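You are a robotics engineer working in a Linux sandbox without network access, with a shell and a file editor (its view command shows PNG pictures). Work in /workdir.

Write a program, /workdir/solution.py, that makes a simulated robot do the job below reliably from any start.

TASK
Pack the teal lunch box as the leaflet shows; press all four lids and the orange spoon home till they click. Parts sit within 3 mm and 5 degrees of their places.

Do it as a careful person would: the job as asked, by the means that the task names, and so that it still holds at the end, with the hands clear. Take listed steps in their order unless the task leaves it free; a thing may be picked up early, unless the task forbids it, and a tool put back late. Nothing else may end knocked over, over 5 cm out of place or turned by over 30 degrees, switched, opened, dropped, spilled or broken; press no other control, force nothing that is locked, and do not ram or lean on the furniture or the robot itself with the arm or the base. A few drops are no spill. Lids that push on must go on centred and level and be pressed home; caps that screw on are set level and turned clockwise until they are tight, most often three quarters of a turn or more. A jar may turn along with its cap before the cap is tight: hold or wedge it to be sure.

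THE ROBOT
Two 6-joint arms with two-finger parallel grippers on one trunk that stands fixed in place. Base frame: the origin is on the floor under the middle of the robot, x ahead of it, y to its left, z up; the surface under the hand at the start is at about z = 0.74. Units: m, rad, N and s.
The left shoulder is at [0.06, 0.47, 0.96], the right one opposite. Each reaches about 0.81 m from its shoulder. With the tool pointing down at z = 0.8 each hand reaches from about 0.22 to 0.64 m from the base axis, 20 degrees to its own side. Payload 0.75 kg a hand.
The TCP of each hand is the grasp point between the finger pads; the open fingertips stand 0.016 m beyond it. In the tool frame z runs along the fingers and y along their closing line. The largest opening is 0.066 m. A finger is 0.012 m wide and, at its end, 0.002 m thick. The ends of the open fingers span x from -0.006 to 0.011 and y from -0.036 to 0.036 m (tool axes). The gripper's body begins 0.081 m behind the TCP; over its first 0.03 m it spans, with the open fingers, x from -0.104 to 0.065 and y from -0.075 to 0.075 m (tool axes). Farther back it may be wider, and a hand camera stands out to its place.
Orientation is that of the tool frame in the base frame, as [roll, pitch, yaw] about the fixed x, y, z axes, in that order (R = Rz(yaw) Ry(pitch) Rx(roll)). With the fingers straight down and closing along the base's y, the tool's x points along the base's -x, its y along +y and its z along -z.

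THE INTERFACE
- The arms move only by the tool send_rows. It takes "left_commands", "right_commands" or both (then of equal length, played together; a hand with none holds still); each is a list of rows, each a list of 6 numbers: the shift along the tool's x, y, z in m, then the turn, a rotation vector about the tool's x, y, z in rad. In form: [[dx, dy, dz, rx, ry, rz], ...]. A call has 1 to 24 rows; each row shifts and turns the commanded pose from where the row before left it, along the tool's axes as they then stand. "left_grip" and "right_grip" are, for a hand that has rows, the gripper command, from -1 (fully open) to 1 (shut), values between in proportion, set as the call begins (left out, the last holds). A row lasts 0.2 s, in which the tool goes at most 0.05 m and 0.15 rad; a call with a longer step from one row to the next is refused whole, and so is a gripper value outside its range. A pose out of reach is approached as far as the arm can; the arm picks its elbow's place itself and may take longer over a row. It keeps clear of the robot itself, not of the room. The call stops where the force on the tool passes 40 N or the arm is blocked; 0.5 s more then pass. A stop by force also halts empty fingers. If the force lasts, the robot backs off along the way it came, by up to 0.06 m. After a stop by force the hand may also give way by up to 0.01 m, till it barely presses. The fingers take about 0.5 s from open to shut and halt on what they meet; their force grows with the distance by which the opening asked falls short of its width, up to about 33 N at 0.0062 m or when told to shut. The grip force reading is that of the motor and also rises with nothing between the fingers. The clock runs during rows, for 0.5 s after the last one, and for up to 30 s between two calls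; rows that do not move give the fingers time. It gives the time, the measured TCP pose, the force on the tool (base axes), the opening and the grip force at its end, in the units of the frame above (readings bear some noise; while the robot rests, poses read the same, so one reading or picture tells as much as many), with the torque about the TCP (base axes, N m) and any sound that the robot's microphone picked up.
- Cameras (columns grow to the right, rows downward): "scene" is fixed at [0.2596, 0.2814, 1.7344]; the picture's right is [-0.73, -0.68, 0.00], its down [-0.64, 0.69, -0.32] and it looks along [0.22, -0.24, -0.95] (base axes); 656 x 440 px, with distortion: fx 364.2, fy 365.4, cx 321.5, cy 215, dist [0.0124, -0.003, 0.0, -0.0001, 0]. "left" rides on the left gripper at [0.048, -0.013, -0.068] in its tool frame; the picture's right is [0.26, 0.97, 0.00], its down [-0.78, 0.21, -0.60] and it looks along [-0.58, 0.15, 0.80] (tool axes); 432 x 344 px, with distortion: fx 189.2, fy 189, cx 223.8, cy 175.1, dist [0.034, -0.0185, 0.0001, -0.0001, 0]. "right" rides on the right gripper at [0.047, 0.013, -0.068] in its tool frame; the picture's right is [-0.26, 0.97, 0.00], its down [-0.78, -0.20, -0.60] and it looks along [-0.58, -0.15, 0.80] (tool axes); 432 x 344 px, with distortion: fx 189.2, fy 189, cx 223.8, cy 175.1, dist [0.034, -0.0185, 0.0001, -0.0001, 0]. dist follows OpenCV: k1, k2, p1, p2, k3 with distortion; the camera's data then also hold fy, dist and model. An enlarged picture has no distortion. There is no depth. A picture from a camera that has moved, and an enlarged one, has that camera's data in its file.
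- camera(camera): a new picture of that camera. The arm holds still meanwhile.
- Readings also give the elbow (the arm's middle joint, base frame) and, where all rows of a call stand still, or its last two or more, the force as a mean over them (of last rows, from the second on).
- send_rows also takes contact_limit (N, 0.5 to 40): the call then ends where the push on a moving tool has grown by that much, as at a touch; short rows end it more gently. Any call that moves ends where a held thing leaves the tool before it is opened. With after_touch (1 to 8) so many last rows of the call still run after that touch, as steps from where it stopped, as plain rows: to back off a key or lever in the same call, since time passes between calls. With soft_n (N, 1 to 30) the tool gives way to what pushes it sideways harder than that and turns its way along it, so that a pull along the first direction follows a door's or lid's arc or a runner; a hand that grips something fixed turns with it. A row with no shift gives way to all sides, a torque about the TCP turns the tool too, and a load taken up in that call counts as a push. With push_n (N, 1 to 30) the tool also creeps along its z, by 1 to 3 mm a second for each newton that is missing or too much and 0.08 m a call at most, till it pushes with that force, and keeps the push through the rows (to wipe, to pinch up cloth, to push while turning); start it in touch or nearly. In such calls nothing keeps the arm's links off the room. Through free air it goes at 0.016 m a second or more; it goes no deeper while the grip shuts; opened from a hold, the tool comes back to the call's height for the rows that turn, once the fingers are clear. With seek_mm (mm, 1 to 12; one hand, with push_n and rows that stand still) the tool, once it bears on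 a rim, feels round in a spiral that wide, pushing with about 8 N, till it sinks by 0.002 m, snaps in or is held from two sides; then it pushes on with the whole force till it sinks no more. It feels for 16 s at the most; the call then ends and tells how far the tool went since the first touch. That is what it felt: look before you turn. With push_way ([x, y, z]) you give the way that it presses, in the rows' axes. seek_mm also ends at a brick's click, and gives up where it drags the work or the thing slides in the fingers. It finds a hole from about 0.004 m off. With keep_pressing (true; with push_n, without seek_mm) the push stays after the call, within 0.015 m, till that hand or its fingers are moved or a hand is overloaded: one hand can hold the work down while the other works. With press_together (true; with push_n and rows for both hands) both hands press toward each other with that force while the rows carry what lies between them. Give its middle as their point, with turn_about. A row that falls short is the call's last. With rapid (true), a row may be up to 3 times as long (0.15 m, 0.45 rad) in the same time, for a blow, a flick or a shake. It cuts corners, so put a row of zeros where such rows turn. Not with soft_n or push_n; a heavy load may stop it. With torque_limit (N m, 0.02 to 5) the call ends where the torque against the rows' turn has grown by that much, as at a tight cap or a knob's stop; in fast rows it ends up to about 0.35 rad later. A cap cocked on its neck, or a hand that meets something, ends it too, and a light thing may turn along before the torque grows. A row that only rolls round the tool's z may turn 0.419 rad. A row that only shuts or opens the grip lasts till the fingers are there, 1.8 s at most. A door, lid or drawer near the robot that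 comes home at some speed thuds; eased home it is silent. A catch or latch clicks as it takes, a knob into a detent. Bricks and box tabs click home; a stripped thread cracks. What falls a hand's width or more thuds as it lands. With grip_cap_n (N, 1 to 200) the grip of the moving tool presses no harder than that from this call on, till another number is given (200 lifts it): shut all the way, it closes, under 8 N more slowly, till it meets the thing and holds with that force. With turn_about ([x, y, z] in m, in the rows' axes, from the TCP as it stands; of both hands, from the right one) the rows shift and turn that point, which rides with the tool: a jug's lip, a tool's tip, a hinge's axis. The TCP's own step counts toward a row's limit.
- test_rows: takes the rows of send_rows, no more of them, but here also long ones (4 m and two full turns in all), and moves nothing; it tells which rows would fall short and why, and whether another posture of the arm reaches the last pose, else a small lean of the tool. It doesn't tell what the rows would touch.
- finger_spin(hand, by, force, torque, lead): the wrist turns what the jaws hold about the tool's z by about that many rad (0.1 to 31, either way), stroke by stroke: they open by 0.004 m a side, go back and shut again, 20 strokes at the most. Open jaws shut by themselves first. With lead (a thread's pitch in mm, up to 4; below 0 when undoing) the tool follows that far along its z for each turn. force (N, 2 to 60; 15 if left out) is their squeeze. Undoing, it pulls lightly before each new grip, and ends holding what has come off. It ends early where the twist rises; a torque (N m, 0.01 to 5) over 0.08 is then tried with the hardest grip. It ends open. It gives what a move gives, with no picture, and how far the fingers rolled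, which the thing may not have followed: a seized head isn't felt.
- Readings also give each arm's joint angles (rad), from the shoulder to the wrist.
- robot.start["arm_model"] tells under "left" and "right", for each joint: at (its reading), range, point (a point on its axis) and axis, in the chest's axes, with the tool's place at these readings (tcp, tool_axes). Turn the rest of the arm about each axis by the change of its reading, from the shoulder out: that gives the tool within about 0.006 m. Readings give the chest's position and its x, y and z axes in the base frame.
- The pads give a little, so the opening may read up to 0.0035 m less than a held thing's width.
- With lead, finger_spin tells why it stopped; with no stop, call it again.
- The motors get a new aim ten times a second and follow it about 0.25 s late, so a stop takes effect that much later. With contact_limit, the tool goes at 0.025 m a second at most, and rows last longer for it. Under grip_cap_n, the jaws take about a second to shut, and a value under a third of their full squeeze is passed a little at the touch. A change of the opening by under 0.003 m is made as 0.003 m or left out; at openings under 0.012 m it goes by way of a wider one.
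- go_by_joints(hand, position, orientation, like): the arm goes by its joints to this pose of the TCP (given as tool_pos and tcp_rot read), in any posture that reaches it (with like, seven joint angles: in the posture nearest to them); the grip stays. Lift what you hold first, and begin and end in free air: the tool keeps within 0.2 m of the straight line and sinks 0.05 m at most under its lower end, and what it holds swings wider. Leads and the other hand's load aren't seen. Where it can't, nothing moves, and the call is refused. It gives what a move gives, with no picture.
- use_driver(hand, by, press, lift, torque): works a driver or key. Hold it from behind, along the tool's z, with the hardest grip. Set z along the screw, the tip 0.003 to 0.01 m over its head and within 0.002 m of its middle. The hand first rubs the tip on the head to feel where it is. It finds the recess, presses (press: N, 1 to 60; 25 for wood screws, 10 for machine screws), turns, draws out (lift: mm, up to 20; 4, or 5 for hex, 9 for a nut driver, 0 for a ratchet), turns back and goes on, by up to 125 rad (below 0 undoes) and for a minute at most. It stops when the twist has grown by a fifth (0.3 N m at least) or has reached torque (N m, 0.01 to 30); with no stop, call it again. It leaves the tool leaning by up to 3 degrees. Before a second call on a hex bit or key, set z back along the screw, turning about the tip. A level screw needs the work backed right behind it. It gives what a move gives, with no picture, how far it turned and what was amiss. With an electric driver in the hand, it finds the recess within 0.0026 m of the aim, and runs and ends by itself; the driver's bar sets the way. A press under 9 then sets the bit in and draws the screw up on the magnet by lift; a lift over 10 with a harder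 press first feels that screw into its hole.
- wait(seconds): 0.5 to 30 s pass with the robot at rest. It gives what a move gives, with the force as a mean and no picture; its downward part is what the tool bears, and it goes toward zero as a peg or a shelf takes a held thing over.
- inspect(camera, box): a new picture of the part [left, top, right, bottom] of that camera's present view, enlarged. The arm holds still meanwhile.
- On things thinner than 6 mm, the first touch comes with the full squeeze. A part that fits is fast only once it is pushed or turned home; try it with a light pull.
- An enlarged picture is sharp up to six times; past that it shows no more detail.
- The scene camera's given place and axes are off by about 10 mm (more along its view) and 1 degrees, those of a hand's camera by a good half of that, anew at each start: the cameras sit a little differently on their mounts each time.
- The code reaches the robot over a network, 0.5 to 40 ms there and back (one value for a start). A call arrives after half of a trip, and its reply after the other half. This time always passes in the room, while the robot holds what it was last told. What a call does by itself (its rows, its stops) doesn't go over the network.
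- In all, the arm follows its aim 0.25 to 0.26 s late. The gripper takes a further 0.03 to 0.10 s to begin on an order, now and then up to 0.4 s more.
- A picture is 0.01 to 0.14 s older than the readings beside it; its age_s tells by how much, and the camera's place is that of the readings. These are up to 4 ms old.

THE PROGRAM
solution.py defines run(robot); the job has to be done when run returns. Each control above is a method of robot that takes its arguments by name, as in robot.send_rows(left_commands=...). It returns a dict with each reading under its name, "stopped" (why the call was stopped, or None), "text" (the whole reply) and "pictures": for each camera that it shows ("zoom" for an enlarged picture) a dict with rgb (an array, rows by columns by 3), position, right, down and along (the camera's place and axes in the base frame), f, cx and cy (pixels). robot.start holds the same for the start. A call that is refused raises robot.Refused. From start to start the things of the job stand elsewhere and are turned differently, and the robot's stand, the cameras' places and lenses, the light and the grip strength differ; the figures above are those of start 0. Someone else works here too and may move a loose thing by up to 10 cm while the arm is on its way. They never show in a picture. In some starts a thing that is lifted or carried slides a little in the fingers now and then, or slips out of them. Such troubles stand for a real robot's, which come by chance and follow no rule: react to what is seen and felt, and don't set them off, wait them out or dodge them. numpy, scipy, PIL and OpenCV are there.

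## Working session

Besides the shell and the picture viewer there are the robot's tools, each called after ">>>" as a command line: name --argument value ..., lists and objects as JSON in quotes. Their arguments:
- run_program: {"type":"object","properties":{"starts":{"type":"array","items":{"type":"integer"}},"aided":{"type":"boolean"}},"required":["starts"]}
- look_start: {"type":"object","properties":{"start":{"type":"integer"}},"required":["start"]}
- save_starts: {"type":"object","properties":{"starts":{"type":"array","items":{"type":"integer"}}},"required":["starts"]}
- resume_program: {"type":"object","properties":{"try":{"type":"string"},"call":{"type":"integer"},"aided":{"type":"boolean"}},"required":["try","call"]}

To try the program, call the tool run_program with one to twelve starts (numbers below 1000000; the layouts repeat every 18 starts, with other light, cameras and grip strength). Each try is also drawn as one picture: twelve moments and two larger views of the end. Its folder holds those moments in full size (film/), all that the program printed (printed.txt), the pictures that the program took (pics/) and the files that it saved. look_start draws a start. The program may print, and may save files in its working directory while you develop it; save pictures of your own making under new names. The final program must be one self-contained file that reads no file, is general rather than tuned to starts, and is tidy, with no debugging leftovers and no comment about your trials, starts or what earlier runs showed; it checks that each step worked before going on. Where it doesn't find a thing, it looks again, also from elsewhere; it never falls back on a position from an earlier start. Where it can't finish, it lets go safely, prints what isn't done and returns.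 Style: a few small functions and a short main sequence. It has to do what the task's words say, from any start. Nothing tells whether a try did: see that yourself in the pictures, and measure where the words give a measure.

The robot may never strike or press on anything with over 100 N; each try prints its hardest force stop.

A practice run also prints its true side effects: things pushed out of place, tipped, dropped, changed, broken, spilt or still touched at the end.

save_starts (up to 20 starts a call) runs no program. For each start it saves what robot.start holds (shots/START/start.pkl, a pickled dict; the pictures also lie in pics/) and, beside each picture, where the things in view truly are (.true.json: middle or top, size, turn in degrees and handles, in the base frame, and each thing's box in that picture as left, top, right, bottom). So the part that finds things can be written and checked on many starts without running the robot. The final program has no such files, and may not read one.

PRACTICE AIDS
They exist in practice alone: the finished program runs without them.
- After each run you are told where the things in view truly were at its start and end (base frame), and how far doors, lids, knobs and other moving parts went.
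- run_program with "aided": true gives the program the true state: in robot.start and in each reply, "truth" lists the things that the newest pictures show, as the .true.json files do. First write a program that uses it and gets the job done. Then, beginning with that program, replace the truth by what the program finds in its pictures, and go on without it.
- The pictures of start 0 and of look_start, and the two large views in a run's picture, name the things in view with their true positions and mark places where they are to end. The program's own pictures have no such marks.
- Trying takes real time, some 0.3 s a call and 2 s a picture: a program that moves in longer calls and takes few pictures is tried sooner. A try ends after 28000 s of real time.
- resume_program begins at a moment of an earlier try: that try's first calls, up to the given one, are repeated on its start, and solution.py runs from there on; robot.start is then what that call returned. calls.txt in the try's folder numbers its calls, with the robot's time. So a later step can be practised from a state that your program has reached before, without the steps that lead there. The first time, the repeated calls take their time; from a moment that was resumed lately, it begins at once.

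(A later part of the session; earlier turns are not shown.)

View /workdir/pics/a.png

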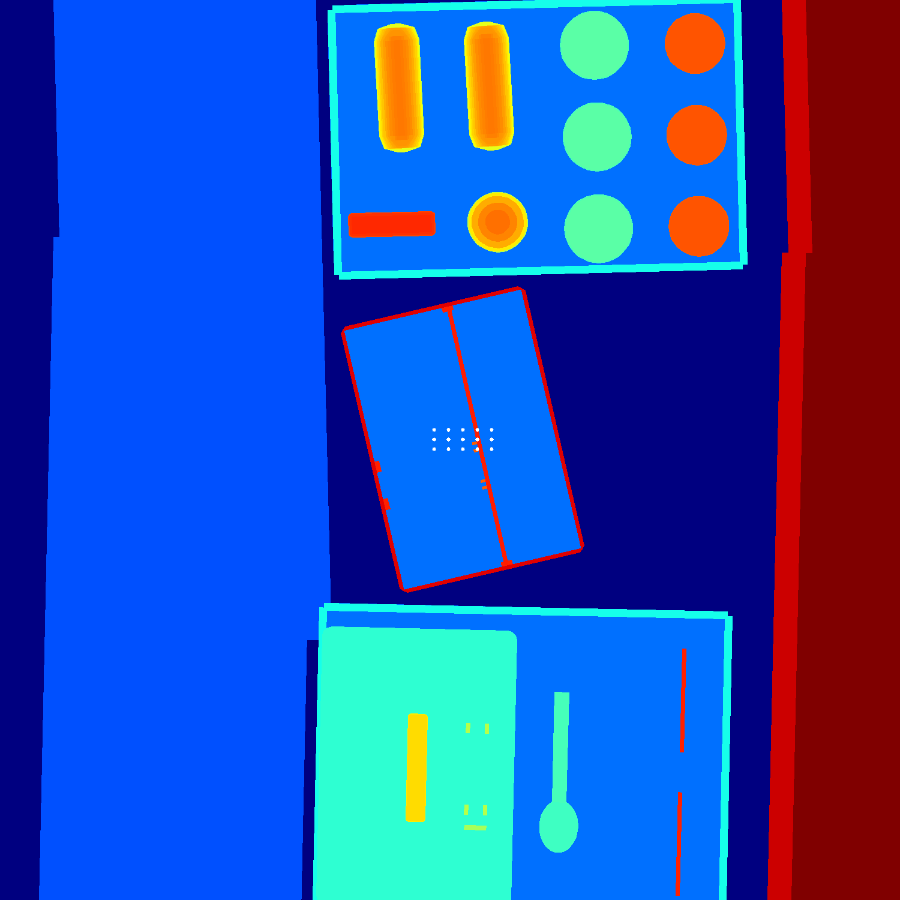

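View /workdir/shots/16/pics/000_scene.png

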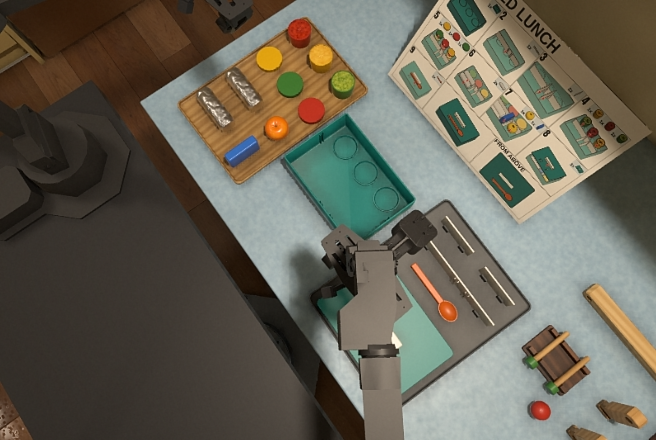

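```bash
cd /workdir; for a in "14 492 650" "10 495 590" "8 525 680"; do set -- $a; echo == $1; ./lg 021_start$1 $2 $3 | grep -E "in box|END|deliver|lower|grip l|choose_seat ->|choose_grip|SLID|choose_stand" | cut -c1-200; done
```

```text
== 14
493 lower True [-0.7 -0.6 0.9 -0.3 -0.5 -0.8]
494 grip l 0 -> 34.8 3.3
495 deliver foil burrito
495 choose_seat -> (180, np.float64(2.8)) cpu 0
498  in box [-58.1 -49 93 -1.1 -21 -177.5] tilt [2, 13] map-true [0.9 -0.6 -0.4]
498 choose_seat -> (180, np.float64(0)) cpu 0
502  in box [-52.9 -41.3 61.7 0.4 -19.5 -178.8] tilt [2, 12] map-true [0.8 -1.7 0.4]
511  in box [-52.8 -51.4 61.1 4.3 15.1 178.3] tilt [2, 10] map-true [2.3 -0.6 -0.1]
522  in box [-54.8 -52 58.5 2.5 15.8 179.1] tilt [2, 10] map-true [2.1 -0.3 0.3]
528  in box [-53.3 -53 60.3 3.2 15.6 178.7] tilt [2, 10] map-true [2.7 -1.3 0.1]
534 lower True [-0.4 -1.1 0.3 -0.1 -0.2 -0.5]
536  in box [-55.5 -53.5 7.6 0.9 -19.6 -178.7] tilt [2, 13] map-true [-0.5 -1.9 1.3]
542  in box [-51.9 -52 57.9 8.3 15.9 177.7] tilt [2, 10] map-true [2 -0.8 -0.3]
560  in box [-54 -52 59.4 4.4 15.3 178.3] tilt [2, 8] map-true [3.2 -0.4 0.2]
566 lower True [-0.1 -0.8 0.9 -0.1 -0.8 -1.2]
568  in box [-53.8 -52.7 8 0.6 19.8 178.2] tilt [2, 11] map-true [2.7 -0.3 0.7]
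574 END foil burrito [3.2 1.4 0.8] true [-55.6 -50.6 -7] yaw 180 tilt [2, 2] map-true [0.6 -0.6 1.8]
576 choose_stand -> (array([390, 18.8]), -172, None) cpu 0.6
576 choose_grip -> ('[0 0 20] [-12 0 0]', '[-12 0 0]') cpu 0.1
593 lower True [0 -0.4 0 -0.1 -0.1 0.3]
594 grip l 0 -> 34.8 3.3
595 deliver foil burrito
595 choose_seat -> (180, np.float64(14.9)) cpu 0
599  in box [-54.2 -26.2 79 0.2 -11.1 179.5] tilt [9, 2] map-true [-0.4 -0.7 -0.1]
599 choose_seat -> (180, np.float64(17.6)) cpu 0
604  in box [-54.1 -18 59.5 0.9 -12.7 179] tilt [10, 2] map-true [-0.2 -0.9 -0.6]
615  in box [-53.5 -9.9 60.8 2.7 -16.2 179.1] tilt [12, 2] map-true [-0.2 -1.5 -0.4]
619 lower True [0 -2.3 -0.3 -0.4 -0.2 0.4]
621  in box [-51.5 -8.6 24.4 1.8 -12.7 178.9] tilt [10, 2] map-true [1.4 -1.5 1.3]
635  in box [-52.3 -9.6 60.1 3.1 -16.2 178.7] tilt [12, 2] map-true [3.2 -0.5 0.9]
639 lower True [0 -0.9 -0.3 -0.1 -0.1 -0.4]
641  in box [-53.4 -9.9 23.9 0.4 -12.6 179] tilt [10, 2] map-true [2.5 -1.1 1.9]
647 END foil burrito [0.8 0 0] done true [-55.4 -8.3 -7] yaw 180 tilt [2, 2] map-true [1.6 -1.4 0.4]
647 choose_stand -> (array([389.9, 19]), -172, None) cpu 0.6
647 choose_grip -> ('[0 0 37] [0 0 0]', '.] [0 0 0]') cpu 0.1
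== 10
500  in box [-52.8 -41 55.4 1.8 -20.8 -178.2] tilt [2, 13] map-true [2.3 2.3 1]
506  in box [-52.5 -53 59.7 1.8 17.3 178.1] tilt [2, 11] map-true [2.9 2.9 1.4]
511 lower True [-1.2 -1.2 -0.5 0.7 0.1 -1.2]
513  in box [-51.8 -54.4 19.4 0.3 20.4 177.8] tilt [2, 13] map-true [3.1 1.2 3]
517  in box [-54.1 -51.1 59 3.2 17.8 178.6] tilt [2, 11] map-true [3.9 1.4 0.7]
526  in box [-53.9 -53.4 59.7 2.4 16.7 178.8] tilt [2, 11] map-true [3.4 1.1 1.5]
531 lower True [-0.1 0.5 0.9 0.2 -0.4 -0.7]
533  in box [-52.8 -54.6 19.7 -0.5 19.8 178.1] tilt [2, 13] map-true [2.9 0.7 2.4]
539 END foil burrito [1.6 0 0] done true [-55.4 -54.4 -7] yaw -1 tilt [2, 2] map-true [1 1.6 0.4]
539 choose_stand -> (array([414.8, 8.8]), -168, None) cpu 0.5
539 choose_grip -> ('[0 0 20] [-12 0 0]', '[-12 0 0]') cpu 0.1
551 lower True [0 -0.9 -0.9 -0.2 -0.3 -0.2]
552 grip l 0 -> 35.1 3.6
553 deliver foil burrito
553 choose_seat -> (180, np.float64(15.2)) cpu 0
557  in box [-50.6 -29.5 83.1 -2.6 10.7 -179.1] tilt [6, 2] map-true [2 0 1]
557 choose_seat -> (180, np.float64(16.5)) cpu 0
562  in box [-53.8 -20.9 56.1 2.1 -12.1 178.5] tilt [7, 2] map-true [2 -0.5 1]
573  in box [-52.7 -9.1 62.2 1.2 -15.9 177.9] tilt [18, 2] map-true [1.6 -1.4 6]
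577 lower True [1.5 0.4 0.2 0.3 0 -0.3]
579  in box [-53.8 -10.3 22.5 -0.9 -12.1 179.3] tilt [18, 2] map-true [3.4 -0.5 5.4]
585 END foil burrito [2.4 0.7 0.3] true [-50.7 -9.5 -7] yaw 179 tilt [2, 2] map-true [-0.1 -0.3 1.1]
587 choose_stand -> (array([415, 7.9]), -168, None) cpu 0.6
587 choose_grip -> ('[0 0 37] [0 0 0]', '.] [0 0 0]') cpu 0.1
== 8
527 lower True [-0.3 0.3 0.1 -0.2 -0.3 -0.7]
528 grip l 0 -> 34.7 5.4
529 deliver foil burrito
529 choose_seat -> (180, np.float64(0.3)) cpu 0
532  in box [-55.8 -48.1 92.3 1.6 22.5 178.2] tilt [2, 25] map-true [2.3 0.3 1.9]
532 choose_seat -> (180, np.float64(0)) cpu 0
537  in box [-51.2 -41 60.5 -0.7 19.7 178.4] tilt [2, 23] map-true [2.3 0 2.1]
543  in box [-50.9 -53 61.6 5.9 -14.9 -179.2] tilt [2, 20] map-true [1.8 0 2.4]
549 lower True [0.4 -1.2 1.2 0 0.2 0.4]
551  in box [-52.6 -52.5 6.7 -1.2 -21.1 -177.8] tilt [2, 24] map-true [1.5 0.8 1.3]
560  in box [-53 -52.3 59.5 -6.1 14.5 178.5] tilt [2, 19] map-true [0.6 0.7 1.3]
566 lower True [-0.2 0 0 -0.3 0.1 -0.7]
568  in box [-53.6 -54.6 6.4 0.1 20.2 178] tilt [2, 23] map-true [0.4 1.5 1.1]
574 END foil burrito [2.8 1.2 0.8] true [-55 -56.1 -7] yaw -2 tilt [2, 2] map-true [1.2 -0.4 1.6]
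576 choose_stand -> (array([400.8, 104.8]), -87, None) cpu 0.7
576 choose_grip -> ('[0 0 20] [-12 0 0]', '[-12 0 0]') cpu 0.1
587 lower True [-1.8 -0.1 -0.7 -0.2 -0.1 0.3]
588 grip l 0 -> 34.7 5.5
589 deliver foil burrito
589 choose_seat -> (0, np.float64(15.8)) cpu 0
592  in box [-61 -15.5 88.4 8.3 3 -0.1] tilt [11, 2] map-true [2.6 -0.3 0.3]
592 choose_seat -> (0, np.float64(12.5)) cpu 0
598  in box [-52.8 -18.2 60.8 8.8 1.8 -0.7] tilt [11, 2] map-true [3.5 0.1 0.7]
616  in box [-51.1 -9.7 60.6 10.8 -4.3 -0.5] tilt [14, 2] map-true [3 0 0.4]
616 SLID [3.7 -0.2 -1 0 -1.8 0.3]
616  in box [-55.7 -9.8 60.4 10.9 -7.4 -1.4] tilt [14, 2] map-true [-2.5 -0.1 0.1]
618 deliver foil burrito
618 choose_seat -> (0, np.float64(12)) cpu 0
621  in box [-57.9 -19.8 87.4 8.2 1.4 0.2] tilt [11, 2] map-true [-0.7 -0.4 0.3]
621 choose_seat -> (0, np.float64(12.1)) cpu 0
627  in box [-54.1 -19.4 60.2 8 0.7 0.2] tilt [11, 2] map-true [0 0.3 0.1]
637  in box [-51.2 -9.1 59.3 10.8 -3.2 0.9] tilt [14, 2] map-true [0.3 0.7 0.1]
642 lower True [-0.8 -1.1 -0.1 -0.1 0.1 0.7]
644  in box [-50.6 -11.2 19 7.8 -0.7 0.7] tilt [10, 2] map-true [1.7 0.5 0.9]
660  in box [-53.6 -9.6 60.1 10.7 -2.8 0] tilt [13, 2] map-true [1 0.1 0.9]
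665 lower True [1.2 -0.4 0.4 -0.1 0 -0.1]
667  in box [-52 -8.9 18.9 8.1 -0.3 -0.1] tilt [10, 2] map-true [0.3 0.7 0.8]
673 END foil burrito [1 0 0] done true [-52.2 -12.1 -7] yaw -179 tilt [2, 2] map-true [-0.3 1.2 0.4]
673 choose_stand -> (array([402.7, 104.6]), -88, None) cpu 0.5
673 choose_grip -> ('[0 0 37] [0 0 0]', '.] [0 0 0]') cpu 0.1
```

```bash
cd /workdir; ./lg 021_start8 725 812 -v | cut -c1-220
```

```text
725 swoop travel l [-4.4 3.1 -6.3 0.2 1 0.2]
726 look l [-1.9 2.4 0.7 0.1 0.1 0.2] man:.91/50
728 swoop 2 [3.5 -2.2 -0.5 -1.1 -1.4 0.4] dq [5.1 -12 3]
732 swoop 4 [0.9 0.6 0.4 -0.7 -0.6 0.6] dq [9.7 5.8 -1]
733 look l [0.1 0.3 -0.8 0 -0.1 0] man:.88/65
734 grip l 61 -> 60.4 0.1
735 lower True [2.1 0.7 -0.1 0.1 -0.1 0.3]
736 grip l 0 -> 47.9 4.6
737 deliver mandarin
737 choose_seat -> (-30, np.float64(5.2)) cpu 0
739 swoop travel l [-2.8 4.3 -7 0.8 0.3 -0.3]
741 look l [1.4 0.5 2.5 0.1 0 -0.4] r [0.1 0 -0.1 0 0 0] tealunbox:.75/206 man:.71/129
741 in hand [8.1 0.5 28.8] [179.6 -11.9 -180] in box [70.6 -33.8 86.5 -0.9 0.9 -30.7] true [70.4 -33.2 75] yaw -24 tilt [1] map-true [0.5 -0.3 1.1]
741 choose_seat -> (-30, np.float64(6.8)) cpu 0
744 swoop 3 [-0.7 -1.4 1.3 -0.2 -0.8 -0.2] dq [-8.8 -13.2 3.3]
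746 look l [0.4 0.1 -1.7 -0.4 -0.2 -0.2] r [0 -0.1 -0.1 0 0 0.1] tealunbox:.72/145 man:.69/127
746 in hand [8.3 -0.1 28.3] [179.7 -10.6 -179.9] in box [76.5 -32.5 60.3 0.9 -1.7 -30.5] true [76.4 -33.3 50] yaw -24 tilt [1] map-true [-0.5 0.7 -0.1]
750 swoop 4 [1.1 -1.7 -2.1 -2.7 -2.3 -0.3] dq [-2.1 -12.8 -5.9]
754 swoop 4 [0.2 1.4 -0.3 -2.3 -1.8 0.6] dq [-2.1 -3.5 10.2]
758 swoop 4 [0.2 -2 -0.1 -2.7 -2.2 -0.5] dq [-2.1 -6.6 -5.8]
759 swoop 1 [-0.2 -0.1 0.2 -2.5 -2 -0.4] dq [-0.1 -3.8 -7.7]
761 look l [0 0 -0.1 0.1 0 0] r [0 0 -0.1 0.1 0 0] tealunbox:.68/145 man:.68/126
761 in hand [8.1 0 28.5] [179.7 -9.7 -179.9] in box [76 -31.9 60.5 2.4 -2.1 -30.4] true [75.4 -33.3 50] yaw -24 tilt [2] map-true [-0.3 0.9 0.1]
766 lower True [0.3 0.4 0 0.1 -0.1 -0.4]
768 look l [0.7 -0.8 0.4 -0.1 1.4 0] r [0.1 0.1 0 0 -0.1 0] tealunbox:.67/86 man:.69/98
768 in hand [6.1 0.3 30.3] [179.5 -10 -180] in box [77.1 -33.5 12.3 -1.3 0 -30.3] true [75.4 -33.3 3] yaw -24 tilt [2] map-true [1.8 0.2 -1.1]
771 swoop 3 [1.2 -1.2 0.8 -2.7 -2.2 0.6] dq [-3.5 -7.7 12.2]
774 swoop 3 [1.3 0.2 -0.1 -2.6 -2.3 -0.3] dq [-5.2 -9.2 -5]
776 swoop 2 [0.7 -1 0.1 -2.7 -2.2 -0.3] dq [-1.5 -8.3 -5.1]
777 swoop 1 [-0.1 -0.2 0.9 -2.4 -2.2 -0.5] dq [-5.3 -2 -4.8]
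779 look l [-0.2 0.3 0.9 0.4 -0.8 0] r [0.1 0 0.4 0 0.1 0] tealunbox:.72/150 man:.72/126
779 in hand [7.2 0.3 29.5] [179.6 -7.5 180] in box [74.4 -31.2 62.9 2.9 -3.3 -30.4] true [72.5 -32.3 52] yaw -24 tilt [4] map-true [0.7 0.5 0.4]
781 swoop 2 [-0.1 -1 -0.3 -2.3 -2 0.1] dq [-6.8 -0.6 8.2]
783 look l [-0.2 0.4 -0.3 0 -0.1 0] r [0.3 -0.3 1 0 0.2 0] tealunbox:.73/139 man:.70/127
783 in hand [7.4 0.3 29.1] [179.6 -7.7 179.9] in box [76.6 -31.9 60.1 2.7 -1.6 -29.7] true [75.4 -33.3 49] yaw -23 tilt [5] map-true [0.5 0.7 0.7]
788 lower True [0.7 -0.7 -0.9 0.5 -0.5 0.3]
790 look l [0.8 -0.7 -0.1 -0.1 1.2 0.1] r [0.1 0.4 -1.2 0.1 0.1 0] tealunbox:.72/73 man:.58/82
790 in hand [6 0.3 30.4] [179.6 -8.3 179.9] in box [77.7 -31.7 10.4 -0.6 0.8 -29.7] true [76.5 -32.3 1] yaw -23 tilt [5] map-true [1.5 0.8 -1]
792 swoop 2 [2 0.4 1 -2.6 -2.2 -0.3] dq [-4 -3.7 -6.5]
793 swoop 1 [-0.9 -0.6 -0.4 -2.4 -1.8 -0.6] dq [0.4 1.3 -8.6]
795 look l [-1 0.4 0.4 0.2 -1 -0.2] r [0.5 -0.3 1.5 -0.1 -0.2 0.2] tealunbox:.73/142 man:.70/124
795 in hand [7.1 0.4 29.6] [179.6 -6.9 179.9] in box [74.6 -33.2 61.1 2.9 -2.7 -30.8] true [73.4 -34.3 50] yaw -24 tilt [5] map-true [0.1 0.4 0.7]
797 swoop 2 [1.9 -0.1 -0.6 -2.7 -1.9 0.6] dq [0.6 -8.6 6.2]
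798 swoop 1 [-0.8 0.5 0.1 -2.4 -1.8 0.4] dq [-1.2 -4.6 7.7]
800 look l [0.1 0.2 -0.3 -0.2 -0.2 0.1] r [-0.2 -0.2 0.3 0.1 0.1 -0.1] tealunbox:.70/142 man:.65/128
800 in hand [7.4 0.2 29.1] [179.6 -7.4 179.9] in box [75.1 -32.4 60.5 2.6 -1.7 -29.4] true [74.4 -33.3 49] yaw -23 tilt [5] map-true [-0.1 0.2 1.1]
805 lower True [-0.9 -0.6 0.6 0.7 -0.4 0.6]
807 look l [0.2 -0.3 1.1 0 0.3 0] r [0.1 0.4 -1.3 0.1 -0.3 -0.1] tealunbox:.67/75 man:.66/84
807 in hand [6 0.4 30.4] [179.6 -8.2 180] in box [76.6 -34.8 13.6 0 1 -29.6] true [75.4 -34.3 3] yaw -23 tilt [5] map-true [1.5 -0.6 0.2]
807 TROUBLE mandarin: the mandarin did not go down on to its seat
809 deliver mandarin
809 choose_seat -> (-30, np.float64(5.8)) cpu 0
810 swoop travel l [-2.9 3.9 -6.3 0.8 0.7 -0.2]
812 look l [0 0.7 0.1 -0.4 -0.3 0.1] r [0.5 0 0.3 -0.1 0.3 0] tealunbox:.77/185 man:.75/127
812 in hand [7 0.5 30.8] [179.4 -7.1 -180] in box [69.6 -34.4 83.3 -0.8 -0.4 -30.1] true [69.4 -34.2 73] yaw -23 tilt [5] map-true [0.1 0.1 -0.1]
812 choose_seat -> (-30, np.float64(6.6)) cpu 0
```

```bash
cd /workdir; wc -l src/*.py; cat src/10_basics.py src/20_shapes.py
```

```text
  123 src/10_basics.py
  186 src/20_shapes.py
  279 src/30_vision.py
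  351 src/40_arm.py
  180 src/50_bench.py
  158 src/60_plan.py
  348 src/70_work.py
   68 src/80_jobs.py
   35 src/90_main.py
 1728 total
"""Packs the teal lunch box as its leaflet shows.

The hand cameras fit the outlines of known shapes to their pictures. This keeps one map of all things and tells where
each hand truly is in it. One hand fetches a part and puts it in while the other one watches.
"""
from collections import namedtuple
from dataclasses import astuple, dataclass, replace
from itertools import combinations, product, takewhile

import cv2
import numpy as np
from scipy.spatial import ConvexHull
from scipy.spatial.transform import Rotation

MM = 0.001
DEG = np.pi / 180
TABLE = 0.74
inv = np.linalg.inv
norm = np.linalg.norm


class Trouble(Exception):
    """A step did not work."""


class BadHold(Trouble):
    """A thing has to be set down and taken anew."""


# ---------------------------------------------------------------- poses

def turn(vector):
    return cv2.Rodrigues(np.array(vector, float))[0]


def about_x(angle):
    return turn((angle, 0, 0))


def about_y(angle):
    return turn((0, angle, 0))


def about_z(angle):
    return turn((0, 0, angle))


def pose(position=(0, 0, 0), rotation=np.eye(3)):
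    matrix = np.eye(4)
    matrix[:3, :3], matrix[:3, 3] = rotation, position
    return matrix


def flat(x, y, z, yaw=0.0):
    return pose((x, y, z), about_z(yaw))


def raised(matrix, height):
    return pose((0, 0, height)) @ matrix


def at(x=0, y=0, z=0, yaw=0, tilt=0):
    """A pose given in mm and degrees."""
    return pose(np.array([x, y, z]) * MM, about_z(yaw * DEG) @ about_y(tilt * DEG))


def about(point, rotation):
    return pose(point - rotation @ point, rotation)


def yaw_of(matrix):
    return np.arctan2(matrix[1, 0] - matrix[0, 1], matrix[0, 0] + matrix[1, 1])


def wrap(angle, period=2 * np.pi):
    return (angle + period / 2) % period - period / 2


def apply(matrix, points):
    return np.asarray(points) @ matrix[:3, :3].T + matrix[:3, 3]


def apply_each(matrices, points):
    return points @ matrices[..., :3, :3].swapaxes(-1, -2) + matrices[..., None, :3, 3]


def offset(a, b):
    """Shift and turn, in the outer axes, that lead from pose a to pose b."""
    return np.concatenate([b[:3, 3] - a[:3, 3], Rotation.from_matrix(b[:3, :3] @ a[:3, :3].T).as_rotvec()])


def moved(a, step):
    return pose(a[:3, 3] + step[:3], turn(step[3:]) @ a[:3, :3])


def spread(*values):
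    """Three lengths in mm and three angles in degrees, in m and rad."""
    return np.array(values, float) * np.repeat([MM, DEG], 3)


def grid(reaches, steps):
    """Points about the origin, so far along each axis and so far apart."""
    axes = [np.arange(-(reach // step), reach // step + 1) * step for reach, step in np.broadcast(reaches, steps)]
    return np.stack(np.meshgrid(*axes), -1).reshape(-1, len(axes))


class Frame:
    """A pose, in the room or in a parent frame."""

    found = True

    def __init__(self, local, parent=None):
        self.local, self.parent = local, parent

    @property
    def pose(self):
        return self.local if self.parent is None else self.parent.pose @ self.local

    def chain(self):
        return [self] + (self.parent.chain() if self.parent else [])

    def attach(self, parent):
        self.local, self.parent = (inv(parent.pose) @ self.pose if parent else self.pose), parent


# ---------------------------------------------------------------- shapes, in mm from the middle of a thing's foot

class Piece:
    """A convex solid. If it has a colour, its outline is looked for, from the height floor up.

    Within its halo, the edges of other things can't be told from its own.
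    """

    def __init__(self, points, colour=None, solid=True, floor=-np.inf, halo=0):
        self.points, self.colour, self.floor, self.halo = np.vstack(points) * MM, colour, floor * MM, halo * MM
        self.middle = (self.points.min(0) + self.points.max(0)) / 2
        self.radius = norm(self.points - self.middle, axis=1).max()
        self.planes = np.unique(ConvexHull(self.points).equations.round(7), axis=0) if solid else None

    def edges(self, spacing):
        """Points along the solid's edges, and across its faces."""
        pairs = {tuple(sorted(pair)) for face in ConvexHull(self.points).simplices for pair in combinations(face, 2)}
        return np.vstack([np.linspace(a, b, int(norm(b - a) / spacing) + 2) for a, b in self.points[list(pairs)]])

    def cut(self, depths):
        """Its part in front of a plane, given how far its points lie before that."""
        front, back = depths > 0, depths <= 0
        share = (depths[front, None] / (depths[front, None] - depths[back]))[..., None]
        crossings = self.points[front, None] * (1 - share) + self.points[back] * share
        return np.vstack([self.points[front], crossings.reshape(-1, 3)])

    def corners(self, pixels):
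        return cv2.convexHull(pixels.astype(np.float32), returnPoints=False)[:, 0]

    def hides(self, eye, points, foreign):
        rays = points - eye
        hidden = norm(np.cross(rays, self.middle - eye), axis=1) < (self.radius + self.halo) * norm(rays, axis=1)
        normals = self.planes[:, :3]
        slope = rays[hidden] @ normals.T + 1e-12
        crossing = -(normals @ eye + self.planes[:, 3] + 0.3 * MM - self.halo * foreign[hidden, None]) / slope
        hidden[hidden] = np.where(slope < 0, crossing, 0).max(1) < np.where(slope > 0, crossing, 1).min(1).clip(max=1)
        return hidden


class Line(Piece):
    """A closed edge, with its colour on the left as seen from above."""

    def __init__(self, points, colour):
        super().__init__(points, colour, solid=False)

    def cut(self, depths):
        ahead, deeper = np.roll(self.points, -1, 0), np.roll(depths, -1)
        crossings = self.points + (ahead - self.points) * (depths / (depths - deeper + 1e-12))[:, None]
        return np.stack([self.points, crossings], 1)[np.c_[depths > 0, depths * deeper < 0]]

    def corners(self, pixels):
        return np.arange(len(pixels))[::-1]


class Space(Piece):
    """Room to be kept out of, which hides nothing."""

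    def hides(self, eye, points, foreign):
        return np.zeros(len(points), bool)


class Body(Frame):
    """A thing. It looks the same after a turn by period degrees; if ends is 2, only details tell one end from the other."""

    def __init__(self, name, pieces, period=360, ends=1):
        super().__init__(np.eye(4))
        self.name, self.pieces, self.period, self.ends, self.found = name, pieces, period * DEG, ends, False
        self.symmetries = np.array([at(yaw=yaw) for yaw in range(0, 360, period)])
        self.points = np.vstack([piece.points for piece in pieces])
        self.radius = norm(self.points[:, :2], axis=1).max()
        self.middle = np.array([0, 0, self.points[:, 2].max() / 2])


def circle(radius, z, x=0, y=0):
    angles = np.arange(48) * np.pi / 24
    return np.c_[x + radius * np.cos(angles), y + radius * np.sin(angles), np.full(48, z)]


def rounded(length, width, radius, z):
    angles = (np.arange(4)[:, None] + np.linspace(0, 1, 4)).ravel() * np.pi / 2
    centres = np.repeat([(1, 1), (-1, 1), (-1, -1), (1, -1)], 4, axis=0) * (length / 2 - radius, width / 2 - radius)
    return np.c_[centres + radius * np.c_[np.cos(angles), np.sin(angles)], np.full(16, z)]


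def slab(length, width, radius, *levels):
    """A rounded block; each level is a height and how far the sides stand in there."""
    return [rounded(length - 2 * inset, width - 2 * inset, max(radius - inset, 0.1), z) for z, inset in levels]


def lathe(*levels):
    return [circle(radius, z) for z, radius in levels]


def block(xs, ys, zs):
    return list(product(xs, ys, zs))


def box_shape():
    pieces = [Piece(slab(228, 158, 5.6, (1, 0), (57.8, 0.2)), "teal", solid=False, floor=15),
              Line(rounded(227.6, 157.6, 5.4, 57.8), "bright"), Line(rounded(222.4, 152.4, 2.8, 57.8)[::-1], "bright"),
              Line(rounded(222.4, 152.4, 2.8, 57.8)[::-1], "lit"), Line(rounded(227.6, 157.6, 5.4, 0.5), "any"), Piece(block((-111, 111), (-76, 76), (0, 4)))]
    for side in (1, -1):
        pieces += [Piece(block([111 * side], (-77, 77), (0, 57.8)) + block([113.8 * side], (-74, 74), (0, 57.8))),
                   Piece(block((-112, 112), [76 * side], (0, 57.8)) + block((-109, 109), [78.8 * side], (0, 57.8))),
                   Piece(block((107 * side, 111 * side), (8, 17), (4, 50))),
                   Piece(block((17.5 + 16 * side, 26.5 + 16 * side), (-76, -72), (4, 50)))]
    return pieces + [Line(circle(r, z, x, 45), "any") for x in (-70, 0, 70) for r, z in ((23.25, 4.3), (25.06, 8.1))]


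def divider_shape(length, ribs=()):
    half = length / 2
    top = [(-half, -1.5, 46), (half, -1.5, 46), (half, 1.5, 46), (-half, 1.5, 46)]
    return ([Piece(block((-half, half), (-1.5, 1.5), (0, 46)), "cream"), Line(top, "bright")]
            + [Piece(block((x - 1, x + 1), (-5.5, -1), (0, 39)), "any") for x in ribs])


def box_lid_shape():
    clips = [block((30 * end, 38 * end), (-50 + 6.3 * side, -50 + 9.3 * side), (9, 17.6)) for end in (1, -1) for side in (1, -1)]
    return [Piece(slab(232, 162, 7.7, (6, 0.5), (6.5, 0), (8.5, 0), (9, 0.5)), "teal", halo=2.5),
            Line(rounded(231.4, 161.4, 7.4, 8.7), "bright"), Line(rounded(231.6, 161.6, 7.5, 6.2), "bright"),
            Piece(slab(222, 152, 4, (0, 2), (2, 0), (6, 0))), Line(rounded(220, 150, 4, 1), "any"),
            Piece(slab(89.7, 16.1, 2.5, (9, 0), (25, 0), (26.4, 0.6), (27, 2)), "cream"),
            Piece(block((-50.4, -47), (-59, -41), (9, 16.3)), "cream")] + [Piece(clip, "cream") for clip in clips]


def spoon_shape():
    bowl = np.vstack(lathe((0, 4), (1.5, 8.2), (4, 11.7), (7.5, 14.9), (9.3, 16))) * (1.36, 1, 1) + (45.3, 0, 0)
    return [Piece(block((-66.6, 25), (-5.9, 5.9), (0.2, 9.8)), "orange"), Piece(bowl, "orange")]


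def pot_shape(colour):
    return [Piece(lathe((0, 21.2), (1.2, 22.4), (39.3, 25), (40, 24.4)), colour)]


def pot_lid_shape(colour):
    return [Piece(lathe((0, 28.5), (10, 28.5), (11, 27.5)), colour)]


def burrito_shape():
    """Only the upper part of the foil looks silver; the rest mirrors what is around it."""
    def roll(height, *levels):
        half = np.vstack(lathe(*levels))[:, [2, 0, 1]] + (0, 0, height)
        return [half, half * (-1, 1, 1)]
    return [Space(roll(18, (39.5, 18.6), (49.7, 15.1), (53.3, 4)), "any"), Piece(roll(21, (43, 15), (48, 13), (50, 9)), "foil")]


def ice_shape():
    return [Piece(slab(72, 20, 3, (0, 3), (0.9, 0.9), (3, 0), (42, 0), (44.1, 0.9), (45, 3)), "blue")]


def mandarin_shape():
    return [Piece(lathe(*zip((0, 2, 6, 12, 18, 25, 31, 35, 37), (12, 18, 22.6, 24.85, 25, 24.2, 21.5, 16, 10))), "orange")]


def tray_shape(width, colour):
    rims = [block((side * width / 2, side * (width / 2 - 6)), (-168, 168), (0, 11)) for side in (1, -1)]
    rims += [block((4 - width / 2, width / 2 - 4), (side * 172, side * 166), (0, 11)) for side in (1, -1)]
    return [Piece(slab(width, 344, 14, (1, 0), (9, 0)), colour, solid=False), Piece(slab(width, 344, 14, (0, 0), (4, 0))), *map(Space, rims)]


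def surroundings_shape(width, inward):
    """Around a tray whose y leads away from the robot: the table's edge, the leaflet behind it, and others' things beside it."""
    along = (-inward * (width / 2 + 200), inward * (width / 2 + 300))
    blocks = [block(along, (-400, -182), (0, 3)), block((along[0], -inward * (width / 2 + 40)), (-172, 210), (0, 60))]
    return [Space(corners) for corners in blocks + [block(along, (207 + 20 * k, 400), (0, 60 + 60 * k)) for k in range(4)]]


def finger_section(side, behind):
    """The corners of a finger so far behind its tip, in the tool's axes and with the fingers shut."""
    return block((-1.04 - 0.34 * behind, 8.6 + 0.206 * behind),
                 (side * (0.1 + 0.088 * behind), side * (1.6 + 0.43 * behind)), [16 - behind])


def finger_shape(side):
    return [Piece(finger_section(side, 0) + finger_section(side, 34), "dark"),
            Piece(block((-15, 18), (side * 1, side * 19), [-16]) + block((-33, 30), (side * 2, side * 28), (-34, -66)))]


def forearm_shape():
    return [Piece(block((-45, 45), (-45, 45), (-40, 340)))]


def palm_shape():
    return [Piece(block((-104, 65), (-75, 75), (-130, -81))), Piece(block((-45, 45), (-45, 45), (-260, -130)))]
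```

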